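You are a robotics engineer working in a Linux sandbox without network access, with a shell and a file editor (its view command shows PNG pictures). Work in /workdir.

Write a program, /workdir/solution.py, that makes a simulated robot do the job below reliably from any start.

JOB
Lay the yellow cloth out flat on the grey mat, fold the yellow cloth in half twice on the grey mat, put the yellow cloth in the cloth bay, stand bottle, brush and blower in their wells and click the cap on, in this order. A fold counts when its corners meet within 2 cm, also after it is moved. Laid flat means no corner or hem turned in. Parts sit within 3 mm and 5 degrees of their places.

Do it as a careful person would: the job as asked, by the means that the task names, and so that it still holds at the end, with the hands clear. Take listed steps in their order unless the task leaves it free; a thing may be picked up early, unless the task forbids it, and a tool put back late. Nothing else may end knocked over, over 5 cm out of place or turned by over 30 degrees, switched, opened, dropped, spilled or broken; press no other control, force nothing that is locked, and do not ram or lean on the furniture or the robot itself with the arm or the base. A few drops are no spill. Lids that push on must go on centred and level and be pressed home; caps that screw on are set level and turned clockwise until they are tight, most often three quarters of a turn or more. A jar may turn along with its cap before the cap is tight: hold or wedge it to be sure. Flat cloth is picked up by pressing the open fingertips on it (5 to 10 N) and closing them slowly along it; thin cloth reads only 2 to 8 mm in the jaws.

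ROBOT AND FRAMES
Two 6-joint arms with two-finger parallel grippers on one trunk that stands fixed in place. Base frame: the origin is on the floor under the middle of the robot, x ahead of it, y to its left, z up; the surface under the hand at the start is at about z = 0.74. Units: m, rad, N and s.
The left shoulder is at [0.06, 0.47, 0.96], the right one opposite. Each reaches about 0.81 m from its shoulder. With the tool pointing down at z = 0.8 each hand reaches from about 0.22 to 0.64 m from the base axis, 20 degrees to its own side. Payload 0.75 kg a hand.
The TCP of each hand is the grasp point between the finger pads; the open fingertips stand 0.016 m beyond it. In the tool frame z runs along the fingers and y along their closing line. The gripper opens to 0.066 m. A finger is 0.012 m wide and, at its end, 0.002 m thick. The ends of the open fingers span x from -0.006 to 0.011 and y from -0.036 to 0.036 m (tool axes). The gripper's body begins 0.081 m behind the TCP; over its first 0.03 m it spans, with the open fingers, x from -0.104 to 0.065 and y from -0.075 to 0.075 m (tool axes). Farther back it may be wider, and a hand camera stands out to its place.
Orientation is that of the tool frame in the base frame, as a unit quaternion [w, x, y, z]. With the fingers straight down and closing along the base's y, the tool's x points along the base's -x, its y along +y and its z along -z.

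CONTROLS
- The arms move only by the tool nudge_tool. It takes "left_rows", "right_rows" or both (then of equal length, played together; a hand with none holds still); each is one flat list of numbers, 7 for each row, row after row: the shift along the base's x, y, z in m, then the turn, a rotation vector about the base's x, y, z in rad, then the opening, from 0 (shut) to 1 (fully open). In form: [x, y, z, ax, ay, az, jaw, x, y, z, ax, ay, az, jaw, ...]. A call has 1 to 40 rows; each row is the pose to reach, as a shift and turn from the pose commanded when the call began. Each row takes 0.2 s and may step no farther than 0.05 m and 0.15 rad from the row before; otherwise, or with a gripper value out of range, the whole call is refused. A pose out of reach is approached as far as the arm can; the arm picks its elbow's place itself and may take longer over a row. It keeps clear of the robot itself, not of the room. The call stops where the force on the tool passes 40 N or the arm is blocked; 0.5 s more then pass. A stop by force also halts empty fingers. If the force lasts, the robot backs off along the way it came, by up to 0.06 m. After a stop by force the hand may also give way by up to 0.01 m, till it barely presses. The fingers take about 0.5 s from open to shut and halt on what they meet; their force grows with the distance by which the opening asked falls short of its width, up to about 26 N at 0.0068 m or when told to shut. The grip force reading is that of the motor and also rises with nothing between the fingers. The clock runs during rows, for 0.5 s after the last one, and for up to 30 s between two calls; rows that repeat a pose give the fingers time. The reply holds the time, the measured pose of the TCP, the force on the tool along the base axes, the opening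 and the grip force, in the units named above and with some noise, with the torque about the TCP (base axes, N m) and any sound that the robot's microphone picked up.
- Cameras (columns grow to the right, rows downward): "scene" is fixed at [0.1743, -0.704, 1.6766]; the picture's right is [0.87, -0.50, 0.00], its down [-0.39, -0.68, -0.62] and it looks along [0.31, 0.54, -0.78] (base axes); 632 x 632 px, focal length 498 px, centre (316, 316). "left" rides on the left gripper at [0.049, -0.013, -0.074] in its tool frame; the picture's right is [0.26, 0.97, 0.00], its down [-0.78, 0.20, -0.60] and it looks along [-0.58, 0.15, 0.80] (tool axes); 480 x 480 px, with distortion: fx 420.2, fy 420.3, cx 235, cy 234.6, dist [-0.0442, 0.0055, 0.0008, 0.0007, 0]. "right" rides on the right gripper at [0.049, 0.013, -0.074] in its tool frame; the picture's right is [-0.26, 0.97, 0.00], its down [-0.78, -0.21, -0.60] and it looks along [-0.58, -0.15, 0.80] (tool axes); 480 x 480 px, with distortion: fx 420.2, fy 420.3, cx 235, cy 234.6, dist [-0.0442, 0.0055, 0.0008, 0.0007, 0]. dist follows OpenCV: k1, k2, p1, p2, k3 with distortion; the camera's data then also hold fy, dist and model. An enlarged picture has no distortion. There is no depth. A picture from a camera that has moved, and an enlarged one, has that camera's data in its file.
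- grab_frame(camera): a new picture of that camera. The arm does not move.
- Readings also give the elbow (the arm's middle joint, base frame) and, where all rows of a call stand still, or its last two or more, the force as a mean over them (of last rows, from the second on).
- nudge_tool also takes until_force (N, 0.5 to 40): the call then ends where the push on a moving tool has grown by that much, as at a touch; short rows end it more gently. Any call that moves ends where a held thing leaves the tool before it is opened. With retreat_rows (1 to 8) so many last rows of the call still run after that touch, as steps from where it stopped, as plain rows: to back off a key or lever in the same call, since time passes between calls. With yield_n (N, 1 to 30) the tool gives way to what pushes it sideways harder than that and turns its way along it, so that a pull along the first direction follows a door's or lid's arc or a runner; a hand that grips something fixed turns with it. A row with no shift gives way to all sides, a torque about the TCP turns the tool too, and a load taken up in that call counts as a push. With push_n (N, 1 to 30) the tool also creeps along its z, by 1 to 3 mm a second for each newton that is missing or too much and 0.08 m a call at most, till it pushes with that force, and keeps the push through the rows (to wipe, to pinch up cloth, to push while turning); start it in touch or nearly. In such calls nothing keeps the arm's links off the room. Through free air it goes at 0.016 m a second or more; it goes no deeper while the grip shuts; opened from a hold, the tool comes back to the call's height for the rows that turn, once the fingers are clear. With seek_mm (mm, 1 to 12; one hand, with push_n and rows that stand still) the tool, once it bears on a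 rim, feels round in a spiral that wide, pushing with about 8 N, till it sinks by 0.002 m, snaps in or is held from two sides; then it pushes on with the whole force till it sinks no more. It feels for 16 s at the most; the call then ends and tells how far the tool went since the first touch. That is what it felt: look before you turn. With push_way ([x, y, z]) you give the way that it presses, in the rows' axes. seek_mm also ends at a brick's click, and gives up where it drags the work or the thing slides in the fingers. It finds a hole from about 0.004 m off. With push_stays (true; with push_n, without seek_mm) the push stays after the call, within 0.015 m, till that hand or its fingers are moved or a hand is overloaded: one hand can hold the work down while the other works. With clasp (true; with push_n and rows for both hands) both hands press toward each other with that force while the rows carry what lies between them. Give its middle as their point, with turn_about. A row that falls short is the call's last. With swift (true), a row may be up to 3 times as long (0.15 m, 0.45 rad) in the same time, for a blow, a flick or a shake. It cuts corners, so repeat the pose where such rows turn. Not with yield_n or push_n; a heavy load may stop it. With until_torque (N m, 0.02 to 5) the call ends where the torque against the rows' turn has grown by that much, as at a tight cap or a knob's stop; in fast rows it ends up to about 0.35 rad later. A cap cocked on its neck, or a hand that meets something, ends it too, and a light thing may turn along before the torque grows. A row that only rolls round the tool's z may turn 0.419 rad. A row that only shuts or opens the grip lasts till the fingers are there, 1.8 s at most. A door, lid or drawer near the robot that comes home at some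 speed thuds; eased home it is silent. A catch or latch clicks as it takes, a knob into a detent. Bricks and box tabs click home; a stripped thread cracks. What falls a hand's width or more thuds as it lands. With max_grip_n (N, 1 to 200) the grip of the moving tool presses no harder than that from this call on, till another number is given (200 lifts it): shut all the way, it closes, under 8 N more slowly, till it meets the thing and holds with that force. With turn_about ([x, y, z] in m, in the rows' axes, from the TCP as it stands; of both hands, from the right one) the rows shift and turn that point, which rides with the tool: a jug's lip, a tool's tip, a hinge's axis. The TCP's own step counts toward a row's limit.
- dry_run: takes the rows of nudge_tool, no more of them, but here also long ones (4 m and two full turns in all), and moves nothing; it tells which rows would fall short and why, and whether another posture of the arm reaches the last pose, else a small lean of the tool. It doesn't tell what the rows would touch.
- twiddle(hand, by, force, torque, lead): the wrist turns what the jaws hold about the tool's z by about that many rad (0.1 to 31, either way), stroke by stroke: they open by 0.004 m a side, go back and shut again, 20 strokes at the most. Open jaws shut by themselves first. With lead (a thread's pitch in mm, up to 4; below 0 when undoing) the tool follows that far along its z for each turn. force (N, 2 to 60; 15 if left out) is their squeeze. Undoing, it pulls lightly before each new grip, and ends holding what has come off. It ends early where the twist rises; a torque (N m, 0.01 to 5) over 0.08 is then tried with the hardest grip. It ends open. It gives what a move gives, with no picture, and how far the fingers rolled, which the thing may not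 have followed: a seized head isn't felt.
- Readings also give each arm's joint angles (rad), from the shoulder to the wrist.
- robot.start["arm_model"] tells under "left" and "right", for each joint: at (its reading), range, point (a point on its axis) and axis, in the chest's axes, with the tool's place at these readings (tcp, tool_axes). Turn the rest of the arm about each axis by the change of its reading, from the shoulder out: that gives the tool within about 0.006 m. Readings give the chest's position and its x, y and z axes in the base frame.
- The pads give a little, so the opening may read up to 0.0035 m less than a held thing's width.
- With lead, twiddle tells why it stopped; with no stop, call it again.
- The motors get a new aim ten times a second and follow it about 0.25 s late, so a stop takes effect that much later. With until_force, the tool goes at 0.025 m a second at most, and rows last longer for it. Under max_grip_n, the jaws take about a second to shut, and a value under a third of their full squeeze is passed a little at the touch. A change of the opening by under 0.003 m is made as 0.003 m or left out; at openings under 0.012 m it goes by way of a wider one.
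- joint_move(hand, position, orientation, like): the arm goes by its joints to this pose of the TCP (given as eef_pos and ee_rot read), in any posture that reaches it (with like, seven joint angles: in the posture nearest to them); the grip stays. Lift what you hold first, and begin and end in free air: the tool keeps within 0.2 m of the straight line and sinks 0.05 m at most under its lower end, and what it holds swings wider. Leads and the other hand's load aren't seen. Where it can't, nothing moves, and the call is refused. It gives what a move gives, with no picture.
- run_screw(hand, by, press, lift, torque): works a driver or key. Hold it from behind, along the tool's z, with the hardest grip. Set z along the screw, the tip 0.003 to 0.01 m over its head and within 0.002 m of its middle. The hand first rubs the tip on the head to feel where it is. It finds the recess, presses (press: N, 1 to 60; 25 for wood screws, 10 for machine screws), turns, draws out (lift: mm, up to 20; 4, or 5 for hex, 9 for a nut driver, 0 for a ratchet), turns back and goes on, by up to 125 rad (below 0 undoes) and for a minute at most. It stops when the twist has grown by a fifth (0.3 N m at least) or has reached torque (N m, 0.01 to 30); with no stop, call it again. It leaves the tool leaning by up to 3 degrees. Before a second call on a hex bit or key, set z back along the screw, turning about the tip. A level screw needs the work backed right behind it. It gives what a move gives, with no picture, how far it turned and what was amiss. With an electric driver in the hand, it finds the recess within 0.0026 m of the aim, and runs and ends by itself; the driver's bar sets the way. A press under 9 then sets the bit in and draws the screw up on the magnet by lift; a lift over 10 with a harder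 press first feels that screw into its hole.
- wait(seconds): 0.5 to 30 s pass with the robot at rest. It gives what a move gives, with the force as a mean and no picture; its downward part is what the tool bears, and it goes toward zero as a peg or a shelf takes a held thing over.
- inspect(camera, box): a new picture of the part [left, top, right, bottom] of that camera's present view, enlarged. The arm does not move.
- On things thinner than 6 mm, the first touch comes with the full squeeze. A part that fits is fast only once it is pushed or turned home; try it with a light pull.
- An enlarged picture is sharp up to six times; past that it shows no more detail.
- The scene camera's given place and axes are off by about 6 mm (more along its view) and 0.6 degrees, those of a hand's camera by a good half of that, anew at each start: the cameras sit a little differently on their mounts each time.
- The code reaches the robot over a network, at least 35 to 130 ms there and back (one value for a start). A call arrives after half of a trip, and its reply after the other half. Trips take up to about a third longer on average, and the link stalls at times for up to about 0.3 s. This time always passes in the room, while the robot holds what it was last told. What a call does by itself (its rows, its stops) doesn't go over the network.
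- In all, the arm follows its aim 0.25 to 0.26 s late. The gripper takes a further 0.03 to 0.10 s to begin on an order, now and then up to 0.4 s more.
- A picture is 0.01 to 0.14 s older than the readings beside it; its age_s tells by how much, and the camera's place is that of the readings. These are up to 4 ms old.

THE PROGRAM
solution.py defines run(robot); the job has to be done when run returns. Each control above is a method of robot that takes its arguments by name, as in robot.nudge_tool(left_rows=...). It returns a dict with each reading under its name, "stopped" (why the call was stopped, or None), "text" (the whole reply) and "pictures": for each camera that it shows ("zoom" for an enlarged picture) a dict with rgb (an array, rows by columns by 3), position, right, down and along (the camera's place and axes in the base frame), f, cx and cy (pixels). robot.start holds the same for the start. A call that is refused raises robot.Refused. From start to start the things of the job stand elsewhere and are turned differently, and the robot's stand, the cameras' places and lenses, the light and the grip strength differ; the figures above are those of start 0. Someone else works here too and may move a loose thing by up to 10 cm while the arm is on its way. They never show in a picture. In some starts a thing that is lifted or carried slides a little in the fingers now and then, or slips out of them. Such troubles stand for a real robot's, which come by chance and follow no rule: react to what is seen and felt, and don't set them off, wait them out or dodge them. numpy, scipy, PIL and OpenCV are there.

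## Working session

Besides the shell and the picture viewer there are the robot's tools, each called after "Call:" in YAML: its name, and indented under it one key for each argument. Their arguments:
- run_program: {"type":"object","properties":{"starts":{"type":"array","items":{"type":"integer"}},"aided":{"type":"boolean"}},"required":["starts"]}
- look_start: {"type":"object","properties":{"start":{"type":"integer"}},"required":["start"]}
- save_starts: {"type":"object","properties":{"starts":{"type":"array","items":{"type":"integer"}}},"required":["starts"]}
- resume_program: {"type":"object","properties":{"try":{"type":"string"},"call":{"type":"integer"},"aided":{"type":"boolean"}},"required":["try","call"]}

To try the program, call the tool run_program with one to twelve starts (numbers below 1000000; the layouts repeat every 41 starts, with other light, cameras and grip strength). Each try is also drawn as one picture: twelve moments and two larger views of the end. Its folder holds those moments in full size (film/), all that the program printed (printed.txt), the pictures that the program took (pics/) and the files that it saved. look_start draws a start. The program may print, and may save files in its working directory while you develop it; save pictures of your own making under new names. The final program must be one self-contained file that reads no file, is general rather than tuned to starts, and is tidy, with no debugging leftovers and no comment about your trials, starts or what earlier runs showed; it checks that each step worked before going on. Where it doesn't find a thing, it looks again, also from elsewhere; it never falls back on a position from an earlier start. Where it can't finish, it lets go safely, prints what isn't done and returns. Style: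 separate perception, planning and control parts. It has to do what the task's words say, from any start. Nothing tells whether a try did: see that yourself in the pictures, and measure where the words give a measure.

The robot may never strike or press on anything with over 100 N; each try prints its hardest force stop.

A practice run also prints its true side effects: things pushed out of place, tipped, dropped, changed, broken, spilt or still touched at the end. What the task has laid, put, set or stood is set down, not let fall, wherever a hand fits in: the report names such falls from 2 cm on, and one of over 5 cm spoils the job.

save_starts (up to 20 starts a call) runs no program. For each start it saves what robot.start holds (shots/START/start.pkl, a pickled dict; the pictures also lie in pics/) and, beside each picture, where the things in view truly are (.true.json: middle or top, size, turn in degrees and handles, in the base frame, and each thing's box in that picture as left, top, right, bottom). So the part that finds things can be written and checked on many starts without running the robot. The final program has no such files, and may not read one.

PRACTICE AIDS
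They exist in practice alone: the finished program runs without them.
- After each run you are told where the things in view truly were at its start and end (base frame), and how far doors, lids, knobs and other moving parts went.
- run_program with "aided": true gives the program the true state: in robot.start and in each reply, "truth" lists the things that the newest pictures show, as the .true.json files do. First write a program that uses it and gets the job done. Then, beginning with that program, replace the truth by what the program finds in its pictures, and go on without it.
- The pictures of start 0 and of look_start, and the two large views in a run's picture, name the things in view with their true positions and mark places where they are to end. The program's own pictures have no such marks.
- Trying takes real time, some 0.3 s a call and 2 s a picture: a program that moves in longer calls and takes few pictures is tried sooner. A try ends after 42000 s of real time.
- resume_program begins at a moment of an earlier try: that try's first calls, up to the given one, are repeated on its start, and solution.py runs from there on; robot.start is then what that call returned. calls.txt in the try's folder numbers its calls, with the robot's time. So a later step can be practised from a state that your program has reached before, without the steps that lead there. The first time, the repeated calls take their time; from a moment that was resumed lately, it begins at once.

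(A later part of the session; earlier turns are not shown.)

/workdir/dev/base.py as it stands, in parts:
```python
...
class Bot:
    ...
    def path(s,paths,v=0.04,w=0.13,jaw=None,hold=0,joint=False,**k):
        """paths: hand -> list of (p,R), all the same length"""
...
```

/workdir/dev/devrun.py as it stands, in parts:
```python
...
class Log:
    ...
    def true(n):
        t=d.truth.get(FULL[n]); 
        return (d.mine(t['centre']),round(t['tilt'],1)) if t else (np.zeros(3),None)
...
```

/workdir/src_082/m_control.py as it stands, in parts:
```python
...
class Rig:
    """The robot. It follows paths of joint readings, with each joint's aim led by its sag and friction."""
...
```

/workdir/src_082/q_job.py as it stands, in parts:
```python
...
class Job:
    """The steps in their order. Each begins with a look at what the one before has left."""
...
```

View /tmp/a.png

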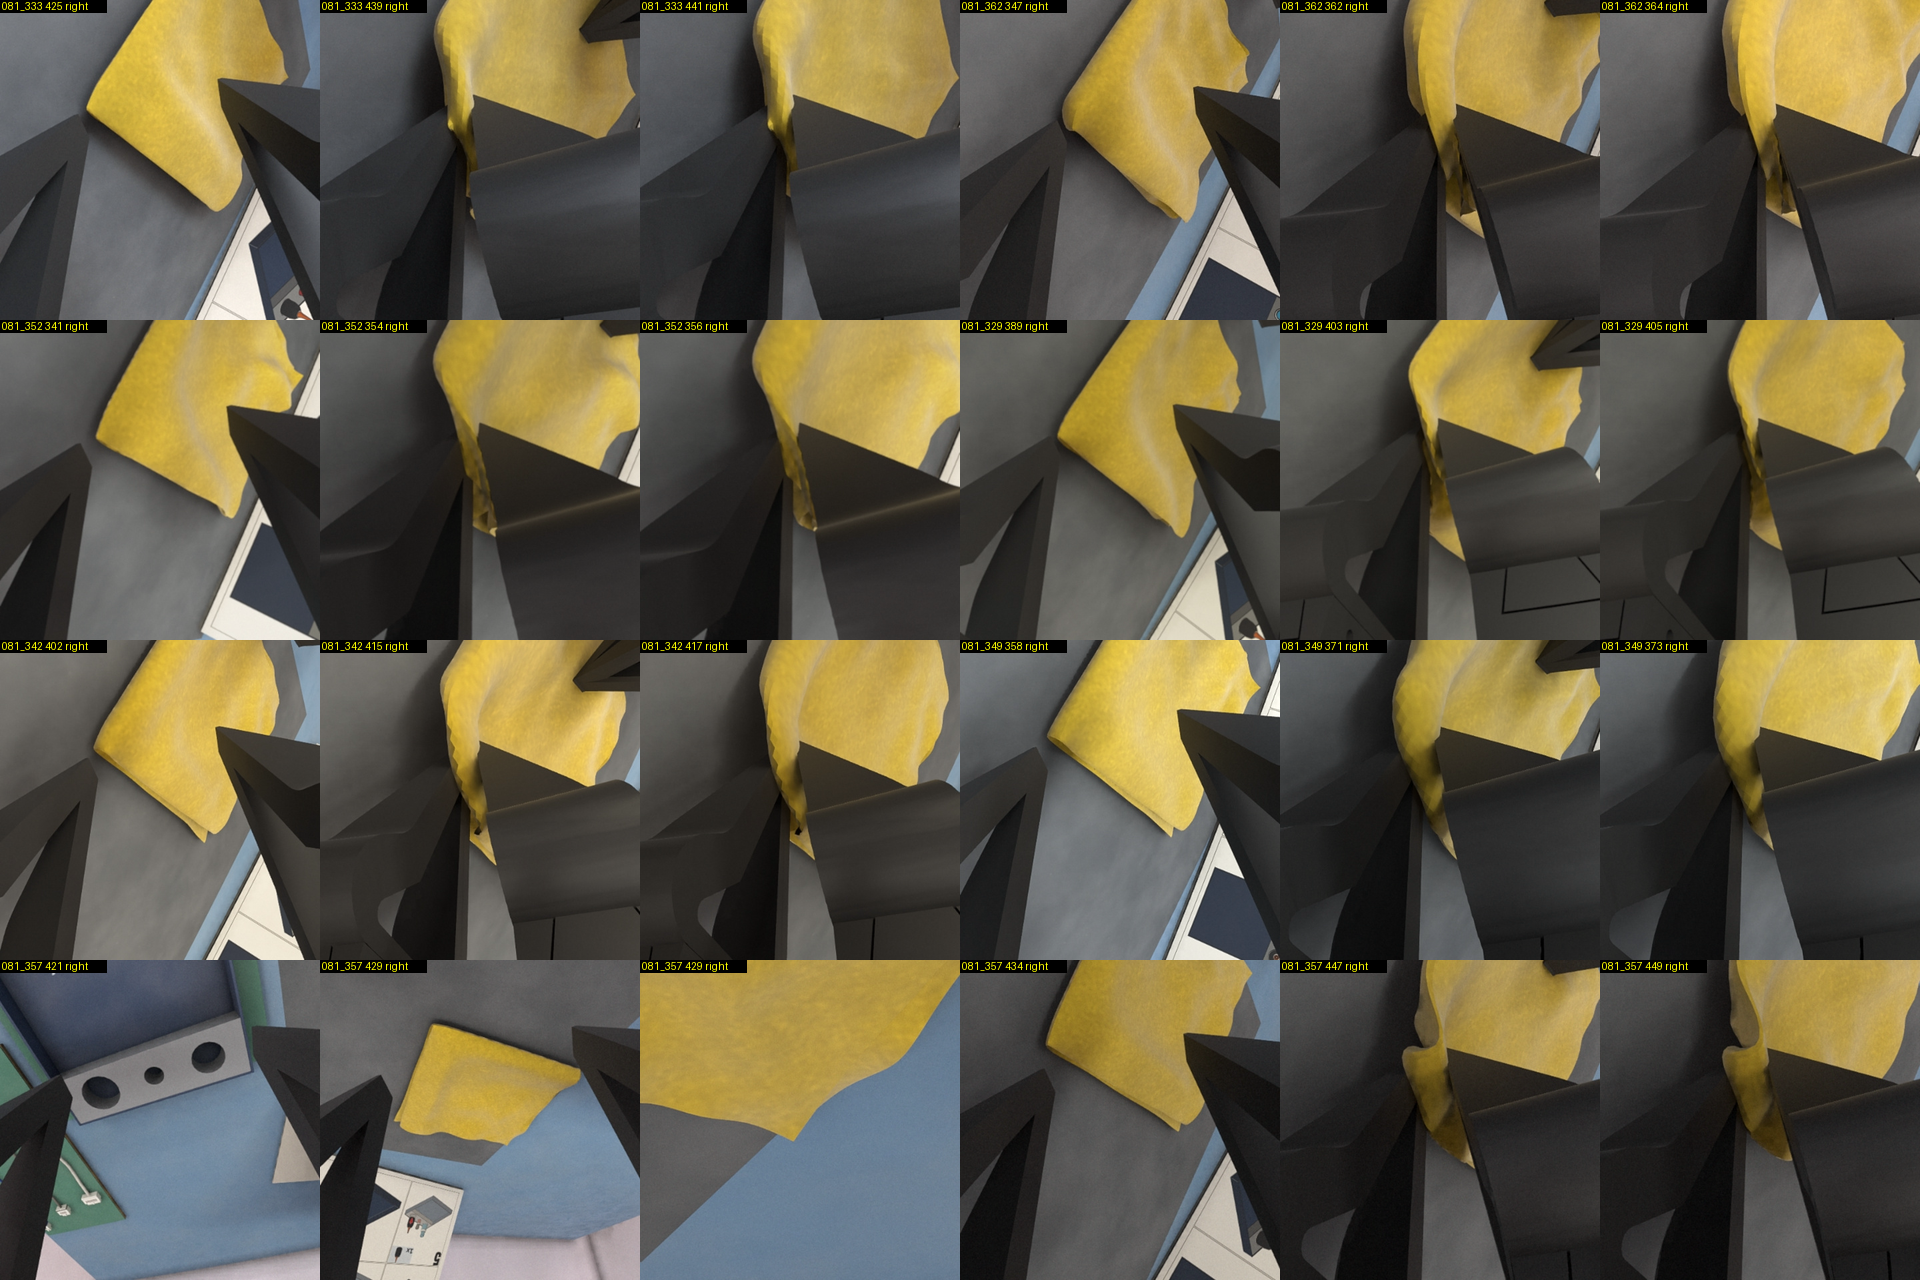

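```bash
cd /workdir; ls; sed -n 1,60p src/q_job.py; diff -rq src src_082
```

```text
dev
pics
queue
runs
shots
solution.py
solution_082.py
src
src_048
src_049
src_051
src_052
src_053
src_062
src_067
src_073
src_077
src_078
src_079
src_080
src_081
src_082
start0
# ======================================================================================================
# The job
# ======================================================================================================
class Job:
    """The steps in their order. Each begins with a look at what the one before has left."""
    CLOTH_TIME = 1500  # s; after that the cloth is given up
    REFOLD_TIME = 1000  # s; after that a doubtful fold is let stand

    def __init__(self, robot):
        self.rig = Rig(robot)
        self.cloth = self.parts = None
        self.stage = 0  # of the cloth: 0 not folded, 1 folded once, 2 folded twice, 3 brought to the bay
        self.doubts = []
        self.undone = ["lay the cloth flat, fold it twice and put it in the bay"] + [
            f"stand the {name} in its well" for name in WELLS] + ["click the cap on"]

    def check_fold(self, what, outline, open_corner, unevenness, allowed):
        """Cloth that is not folded evenly is shaken out, to be folded anew; late in the job, a fair fold will do."""
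        print(f"{self.rig.clock:.0f} s: {what} looks {1000 * unevenness:.0f} mm from even")
        if unevenness <= allowed:
            return
        if self.rig.clock < self.REFOLD_TIME or unevenness > 0.06:
            self.stage = 0
            self.cloth.shake_out(outline, open_corner)
            raise Failed(f"{what} was uneven")
        self.doubts.append(f"{what} may be uneven")

    def check_bay(self):
        """Drawing the cloth into the bay has smoothed it, so that a picture now tells more of its corners."""
        cloth, case = self.cloth, self.rig.room.case
        outline = cloth.outline(["right"], 0.3, BAY_FLOOR + 0.004)
        sheet, unevenness = Sheet(outline), np.inf
        if np.abs(case.inv()(outline.points[outline.known])[:, :2]).max() < BAY_HALF + 0.01:
            spread = corner_spread(cloth.views[0], sheet, BAY_FLOOR + 0.008, self.rig.calibration.arm)
            unevenness = max(sheet.excess(STRIP_WIDTH + 0.002, STRIP_WIDTH), spread - 0.0013)
        self.check_fold("the cloth in the bay", outline, 2, unevenness, min(0.0145 + 0.001 * cloth.shakes, 0.018))

    def advance_cloth(self):
        """The cloth's next step. Gives whether it is seen folded in the bay."""
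        cloth = self.cloth
        if self.stage == 0:
            self.doubts = []
            cloth.fold_first(cloth.spread(self.CLOTH_TIME))
        elif self.stage == 1:
            outline = cloth.outline(distance=0.38)
            self.check_fold("the first fold", outline, 3, Sheet(outline).excess(CLOTH_SIDE - 0.003, STRIP_WIDTH), 0.028)
            cloth.fold_second(cloth.place_strip(outline))
        elif self.stage == 2:
            self.parts.find_case()
            outline = cloth.outline(distance=0.3)
            self.check_fold("the second fold", outline, 2, Sheet(outline).excess(STRIP_WIDTH + 0.002, STRIP_WIDTH), 0.035)
            cloth.stow(outline)
        else:
            self.parts.find_case()
            self.check_bay()
            return True
        self.stage += 1
        return False

    def pack_cloth(self):
Files src/l_plan_parts.py and src_082/l_plan_parts.py differ
Files src/o_parts.py and src_082/o_parts.py differ
```

```bash
cd /workdir; sed -n 60,140p src/q_job.py; diff src/l_plan_parts.py src_082/l_plan_parts.py; diff src/o_parts.py src_082/o_parts.py; ls runs | tail -14; for s in 1002 1004 1009 1011; do echo == $s; cat runs/082_*$s/printed.txt | cut -c1-110 | tail -14; done
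```

```text
    def pack_cloth(self):
        """A step that fails is tried again; cloth that is not as that step needs it is spread anew."""
        failures = 0
        while True:
            try:
                if self.advance_cloth():
                    break
                failures = 0
            except Failed as trouble:
                print("the cloth:", trouble)
                self.cloth.put_down()
                failures += 1
                if self.rig.clock > self.CLOTH_TIME or failures > 8:
                    raise
                self.stage = self.stage if failures < 4 else 0
        self.rig.room.bay_filled = True

    def do(self):
        self.parts = PartWork(self.rig, survey(self.rig))
        self.cloth = ClothWork(self.rig)
        self.parts.clear_the_way()
        self.pack_cloth()
        self.undone.pop(0)
        for name in PROFILES:
            self.parts.seat(name)
            self.undone.pop(0)

    def stand_clear(self):
        """Set down what is still held, and take the hands away."""
        for step in ([self.cloth.put_down, lambda: self.rig.rest(*HANDS)] if self.cloth else []):
            try:
                step()
            except (Failed, self.rig.robot.Refused) as trouble:
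                print("standing clear:", trouble)


def run(robot):
    job = Job(robot)
    try:
        job.do()
    except Exception as trouble:  # whatever it is, the hands must still let go safely
        print("Stopped:", repr(trouble))
    job.stand_clear()
    print("; ".join(["Not done: " + ", ".join(job.undone) if job.undone else "Done"] + job.doubts))
108,116d107
< def turning_places(room, joints, part, sights):
<     """Other places for a part to lie at; first those from which a grip can stand it up."""
<     yaws = tuple(bearing(room.calibration.case.r[:, 0]) + np.array([-0.5, -0.25, 0.0, 0.25, 0.5]) * np.pi)
<     places = [place for place in parking_places(room, part, sights, yaws)[:25]
<               if norm(place.middle - part.middle) > 0.015 or place.axis @ part.axis < 0.9]
<     promising = (place for place in places if plan_move(room, joints, place, parking_places(room, place, sights)[:8]))
<     return list(islice(promising, 6)) + places
< 
< 
187a188
>         yaws = tuple(bearing(self.calibration.case.r[:, 0]) + np.array([0.5, -0.5, 0.25, -0.25, 0.0]) * np.pi)
189c190
<                 or self.move(part, turning_places(self.room, self.rig.joints, part, self.overview))):
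---
>                 or self.move(part, parking_places(self.room, part, self.overview, yaws)[:20])):
081_start358
081_start362
082_start1001
082_start1002
082_start1003
082_start1004
082_start1005
082_start1006
082_start1007
082_start1008
082_start1009
082_start1010
082_start1011
082_start1012
== 1002
314 s: the first fold looks 8 mm from even
389 s: the second fold looks 25 mm from even
426 s: the cloth in the bay looks 7 mm from even
Done
== 1004
spreading: the right hand cannot hold the cloth there
spreading: the cloth is out of reach
639 s: the first fold looks 9 mm from even
711 s: the second fold looks 25 mm from even
749 s: the cloth in the bay looks 13 mm from even
Done
== 1009
408 s: the first fold looks 8 mm from even
474 s: the second fold looks 26 mm from even
510 s: the cloth in the bay looks 13 mm from even
Done
== 1011
581 s: the first fold looks 10 mm from even
652 s: the second fold looks 11 mm from even
690 s: the cloth in the bay looks 10 mm from even
Done
```

```bash
cd /workdir; tail -32 runs/082_*1012/printed.txt | cut -c1-140; ls queue | tail; cat dev/build.py; nproc
```

```text
spreading: the cloth slipped out
876 s: the first fold looks 11 mm from even
948 s: the second fold looks 23 mm from even
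1012 s: the cloth in the bay looks 32 mm from even
Stopped: Failed('the cap is not in its place')
Not done: click the cap on; the cloth in the bay may be uneven
all.py
lay1.py
import glob
open('/workdir/solution.py','w').write('\n\n\n'.join(open(f).read().strip('\n') for f in sorted(glob.glob('/workdir/src/*.py')))+'\n')
2
```

```bash
cd /workdir; for s in 1001 1002 1003 1004 1008 1009 1010 1011 1012; do echo $s $(grep "in the bay looks" runs/082_*$s/printed.txt | tail -1 | cut -d' ' -f1) $(tail -1 runs/082_*$s/calls.txt | cut -c1-60); done; sed -n 150,290p src/o_parts.py; grep -n "def call\|def _call\|self.clock" src/*.py | head -20
```

```text
1001 1666 1183 1809.2 s nudge_tool
1002 426 359 563.3 s nudge_tool
1003 1280 923 1498.6 s nudge_tool
1004 749 509 889.9 s nudge_tool
1008 1404 961 1539.5 s nudge_tool
1009 510 500 706.2 s nudge_tool
1010 450 424 618.1 s nudge_tool
1011 690 465 824.3 s nudge_tool
1012 1012 843 1400.0 s nudge_tool
            height, push = rig.tool("right").p[2], rig.force["right"][2]
            if height < bottom + 0.003 or push > friction + 3.5 and step:
                break
            friction = np.clip(push, friction, 6.5) if step < 3 else friction
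            rig.glide({"right": [Pose(at_height(pose.p, max(bottom, height - (0.005 if step < 5 else 0.008))), pose.r)]}, 0.03)

    def sink(self, name, pose):
        """Lower the held part into its well, or the cap over the nozzle; where it lands on the rim, look and try again."""
        for nudge in islice(self.nudges[name], self.SINK_TRIES[name]):
            seat = seat_of(self.room, name)
            self.descend(aligned(pose, self.held, seat).shifted(nudge))
            self.look_in_hand(seat)
            if (self.rig.tool("right") @ self.held).p[2] < seat.pose.p[2] + PAST_THE_RIM[name]:
                return
            self.rig.glide({"right": [aligned(pose, self.held, seat).shifted((LIFT + 0.005) * UP)]}, 0.04)
            self.look_in_hand(seat)
        raise Failed(f"the {name} does not go in")

    def set_aside(self, grip):
        """After a failure: set what is still in the fingers down at a bare place, and let go."""
        rig, part = self.rig, grip.part
        if rig.opening["right"] > 0.003:
            tool = rig.tool("right")
            now = Part(part.name, tool @ self.held)
            rig.glide({"right": [tool.shifted(max(0.002, BAY_FLOOR + CARRY - now.bottom) * UP)]}, 0.06)
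            yaws = (None,) if abs(now.axis[2]) > 0.7 else (bearing(now.axis),)
            poses = [aligned(tool, self.held, place) for place in parking_places(self.room, part, self.overview, yaws)]
            pose = next((pose for pose in poses if grip.cost(self.room, pose, rig.joints) is not None), grip.pose)
            self.go_over(pose.shifted(CARRY * UP), speed=0.15)
            rig.glide({"right": [pose.shifted(-0.002 * UP)]}, 0.05)
            self.let_go(grip)
        else:
            self.held = rig.load["right"] = None
            rig.grip({"right": 1.0}, 1, max_grip_n=200)

    # --------------------------------------------------------------------------------------------- steps
    def park(self, part):
        """Stand a part at a bare place; if no grip allows that, lay it down so that one will."""
        if not (self.move(part, parking_places(self.room, part, self.overview)[:8])
                or self.move(part, turning_places(self.room, self.rig.joints, part, self.overview))):
            raise Failed(f"the {part.name} is out of reach")

    def clear_the_way(self):
        for name in PROFILES:
            for _ in range(5):
                try:
                    if not in_the_way(self.room, self.room.parts.get(name) or self.search(name)):
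                        break
                    part = self.examine(name)
                    if in_the_way(self.room, part):
                        self.park(part)
                except Failed as trouble:
                    print("clearing the way:", trouble)

    def press_cap(self, turn, push):
        """Press on the cap with the shut fingertips. Gives whether it was heard to snap home."""
        rig, top = self.rig, seat_of(self.room, "cap").pose([0, 0, PROFILES["cap"][-1][0]])
        pose = Pose(top - turn @ TIP, turn)
        if rig.tool("right").gap(pose)[0] > 0.05:
            self.go_over(pose.shifted(0.04 * UP), jaws={"right": 0.0})
        else:
            rig.glide({"right": [pose.shifted(0.03 * UP)]}, 0.08)
        rig.glide({"right": [pose.shifted(0.02 * UP)]}, 0.04, jaws={"right": 0.0}, hold=2)
        rig.settle({"right": pose.shifted(0.012 * UP)}, 0.001, 3)
        rig.glide({"right": [pose.shifted(0.001 * UP)]}, 0.02)
        if rig.tool("right").p[2] > pose.p[2] + 0.0055:  # it sits cocked, and a light touch may right it
            push = 6
        rig.grip({"right": 0.0}, 12, push_n=push, push_way=[0, 0, -1])
        rig.send({"right": [(height * UP, LEVEL, 0.0) for height in np.linspace(0.012, 0.03 + push / 1000, 5)]})
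        return any("snap" in sound for sound in rig.sounds[self.heard_before:])

    def click_cap(self):
        """Press the cap until it snaps. Gives whether it is then seen on the bottle."""
        turn = self.rig.tool("right").r
        for push in (25, 30, 30, 30):
            snapped = self.press_cap(turn, push)
            if not self.sits("cap", 0.004 if snapped else 0.012):
                return False
            if snapped:
                return True
        print("the cap was not heard to click")
        return self.sits("cap")

    def sits(self, name, within=0.004):
        """Whether a look shows the part home in its seat."""
        seat = seat_of(self.room, name)
        sights = self.look_at(name, seat.middle, 0.2, tilt=0.25)
        case = sights and follow_case(sights[0], self.room.case, 0.008)
        if case:
            self.room.pushed_case = case
        else:
            self.find_case()
        seat = seat_of(self.room, name)
        seen = fit_edges(sights, seat, SEATED_PLAY) if sights and match(sights, seat) > 0.3 else None
        return (seen is not None and norm(seen.middle - seat.middle) < within
                and sights[0].match(seen, KEY_COLOURS[name][:1])[0] > 0.25)

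    def find_case(self):
        """Measure where the case is now; the parts in its wells go with it."""
        room = self.room
        last = room.pushed_case = room.case
        for distance, y, swing in ((0.3, 0.0, 0.0), (0.4, 0.0, -0.4), (0.4, 0.12, 0.0), (0.4, -0.12, 0.0)):
            for sight in self.look_at(None, last([0.128, y, CASE_TOP]), distance, tilt=0.0, swing=swing):
                case = locate_case(sight, last) or follow_case(sight, last, 0.01)
                if case:
                    room.pushed_case = case
                    room.parts.update({name: seat_of(room, name) for name in self.seated})
                    return
        raise Failed("the case is not to be seen")

    def seat(self, name):
        """Bring a part to its seat, by way of standing it up if need be."""
        troubled = False
        for _ in range(8):
            try:
                if troubled:
                    self.find_case()
                part = self.examine(name)
                if not part.upright:
                    self.park(part)
                    continue
                self.heard_before = len(self.rig.sounds)
                if not self.move(part, [seat_of(self.room, name)]):
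                    raise Failed(f"the {name} is out of reach")
                if self.click_cap() if name == "cap" else self.sits(name):
                    self.seated.append(name)
                    return
            except Failed as trouble:
                print(f"seating the {name}:", trouble)
                troubled = True
        raise Failed(f"the {name} is not in its place")
src/m_control.py:19:        self.reply, self.clock = reply, reply["clock"]
```

```bash
cd /workdir; sed -n 8,45p src/m_control.py; sed -i 's/CLOTH_TIME = 1500/CLOTH_TIME = 4500/; s/REFOLD_TIME = 1000/REFOLD_TIME = 3800/' src/q_job.py; python dev/build.py; cp solution.py solution_final.py; python -m py_compile solution_final.py && echo ok
python - <<'E'
import json,glob,os
seen={}
for f in glob.glob('shots/*/**/*scene*.true.json',recursive=True)+glob.glob('shots/*/*.true.json'):
    s=int(''.join(c for c in f.split('/')[1] if c.isdigit()))
    d=json.load(open(f))
    items=d if isinstance(d,list) else d.get('things',d)
    seen[s%41]=(s,items)
k=sorted(seen); print(len(k)); print(json.dumps(seen[28][1])[:1200])
E
```

```text
    def __init__(self, robot):
        self.robot = robot
        self.calibration = self.room = None
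        self.slack = {hand: np.zeros(6) for hand in HANDS}  # where each aim lies within its joint's friction, -1 to 1
        self.load = {hand: None for hand in HANDS}
        self.sounds = []
        self.read(robot.start)
        self.jaw = {hand: float(np.clip(self.opening[hand] / JAW_SPAN, 0, 1)) for hand in HANDS}

    def read(self, reply):
        self.reply, self.clock = reply, reply["clock"]
        self.listen(reply)
        self.joints = {hand: read_joints(hand, reply) for hand in HANDS}
        if "commanded pose is now the measured one" in (reply.get("stopped") or ""):
            self.slack = {hand: -np.divide(*servo_lead(hand, self.joints[hand])) / self.LEAD for hand in HANDS}
        self.opening = {hand: reply[hand + "_opening"] for hand in HANDS}
        self.squeeze = {hand: reply[hand + "_grasp_force"] for hand in HANDS}
        self.force = {hand: np.array(reply.get(hand + "_mean force", reply[hand + "_wrist_force"])) for hand in HANDS}

    def listen(self, reply):
        if reply.get("heard"):
            self.sounds.append(str(reply["heard"]))

    def arm(self, hand):
        return self.calibration.arm[hand] if self.calibration else ArmModel(hand, np.zeros(18))

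    def tool(self, hand):
        return self.arm(hand).tool(self.joints[hand])

    def tip(self, hand):
        return self.tool(hand)(TIP)

    def view(self, camera, picture):
        view = View(camera, picture, self.joints, self.opening)
        if self.calibration:
            view.pose = self.calibration.camera_pose(view)
        return view
ok
41
[{"name": "yellow cloth", "centre": [0.524, 0.204, 0.76], "corners": [[0.423, 0.261, 0.751], [0.576, 0.096, 0.741], [0.6, 0.089, 0.741], [0.554, 0.315, 0.741]], "top_z": 0.801, "own_corners": [[0.423, 0.261, 0.751], [0.447, 0.187, 0.741], [0.6, 0.089, 0.741], [0.554, 0.315, 0.741]], "lies_open": 0.26, "box": [264, 218, 335, 264]}, {"name": "grey mat", "top": [0.435, -0.07, 0.74], "size": [0.4, 0.4], "yaw": -90.0}, {"name": "cloth bay", "top": [0.423, -0.42, 0.752], "size": [0.196, 0.194], "yaw": -90.0}, {"name": "screen cleaner bottle", "centre": [0.287, -0.295, 0.799], "size": [0.032, 0.031, 0.102], "yaw": 27.0, "tilt": 0, "foot_top_z": [0.748, 0.85], "box": [317, 413, 331, 436]}, {"name": "red vent brush", "centre": [0.279, -0.448, 0.79], "size": [0.024, 0.023, 0.084], "yaw": -90.0, "tilt": 0, "foot_top_z": [0.748, 0.832], "box": [353, 478, 366, 495]}, {"name": "black dust blower", "centre": [0.279, -0.515, 0.798], "size": [0.04, 0.039, 0.1], "yaw": -90.0, "tilt": 0, "foot_top_z": [0.748, 0.848], "box": [366, 507, 387, 530]}, {"name": "blue spray cap", "centre": [0.225, -0.373, 0.752], "size": [0.024, 0.024, 0.028], "yaw": 81.0, "tilt": 90, "foot_top_z": [0.735, 0.769], "box": [3
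```

```bash
cd /workdir; cat > solution.py <<'E'
"""Practice wrapper: the parts steps of the built program alone, with a time cap."""
import sys
sys.path.insert(0, "/workdir")
import solution_final as F


class TimeUp(BaseException):
    pass


def run(robot):
    read, turning = F.Rig.read, F.turning_places

    def capped(self, reply):
        read(self, reply)
        if self.clock > 320:
            raise TimeUp()

    def told(room, joints, part, sights):
        print("turning_places for", part.name)
        return turning(room, joints, part, sights)

    F.Rig.read, F.turning_places = capped, told
    F.Job.pack_cloth = lambda self: setattr(self.rig.room, "bay_filled", True)
    print("PARTS ONLY: the cloth steps are skipped")
    try:
        F.run(robot)
    except TimeUp:
        print("practice time cap reached")
E
python - <<'E'
import json,glob
seen={}
for f in glob.glob('shots/*/**/*scene*.true.json',recursive=True)+glob.glob('shots/*/*.true.json'):
    s=int(''.join(c for c in f.split('/')[1] if c.isdigit()))
    d=json.load(open(f)); items=d if isinstance(d,list) else d.get('things',d)
    for t in items:
        if 'cap' in t['name'] and t.get('tilt',0)>45: seen[s%41]=(t['centre'][:2],t['yaw'])
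for k in sorted(seen): print(k,seen[k],end=' | ')
E
```

```text
4 ([0.27, -0.447], -90.0) | 5 ([0.415, -0.321], 3.0) | 12 ([0.272, -0.353], 89.0) | 14 ([0.265, -0.492], -93.0) | 15 ([0.365, -0.625], 176.0) | 18 ([0.405, -0.324], -177.0) | 22 ([0.379, -0.373], 179.0) | 23 ([0.281, -0.429], 93.0) | 27 ([0.366, -0.366], 175.0) | 28 ([0.225, -0.373], 81.0) | 29 ([0.404, -0.676], -174.0) | 30 ([0.333, -0.311], 6.0) | 34 ([0.354, -0.573], 0.0) | 
```

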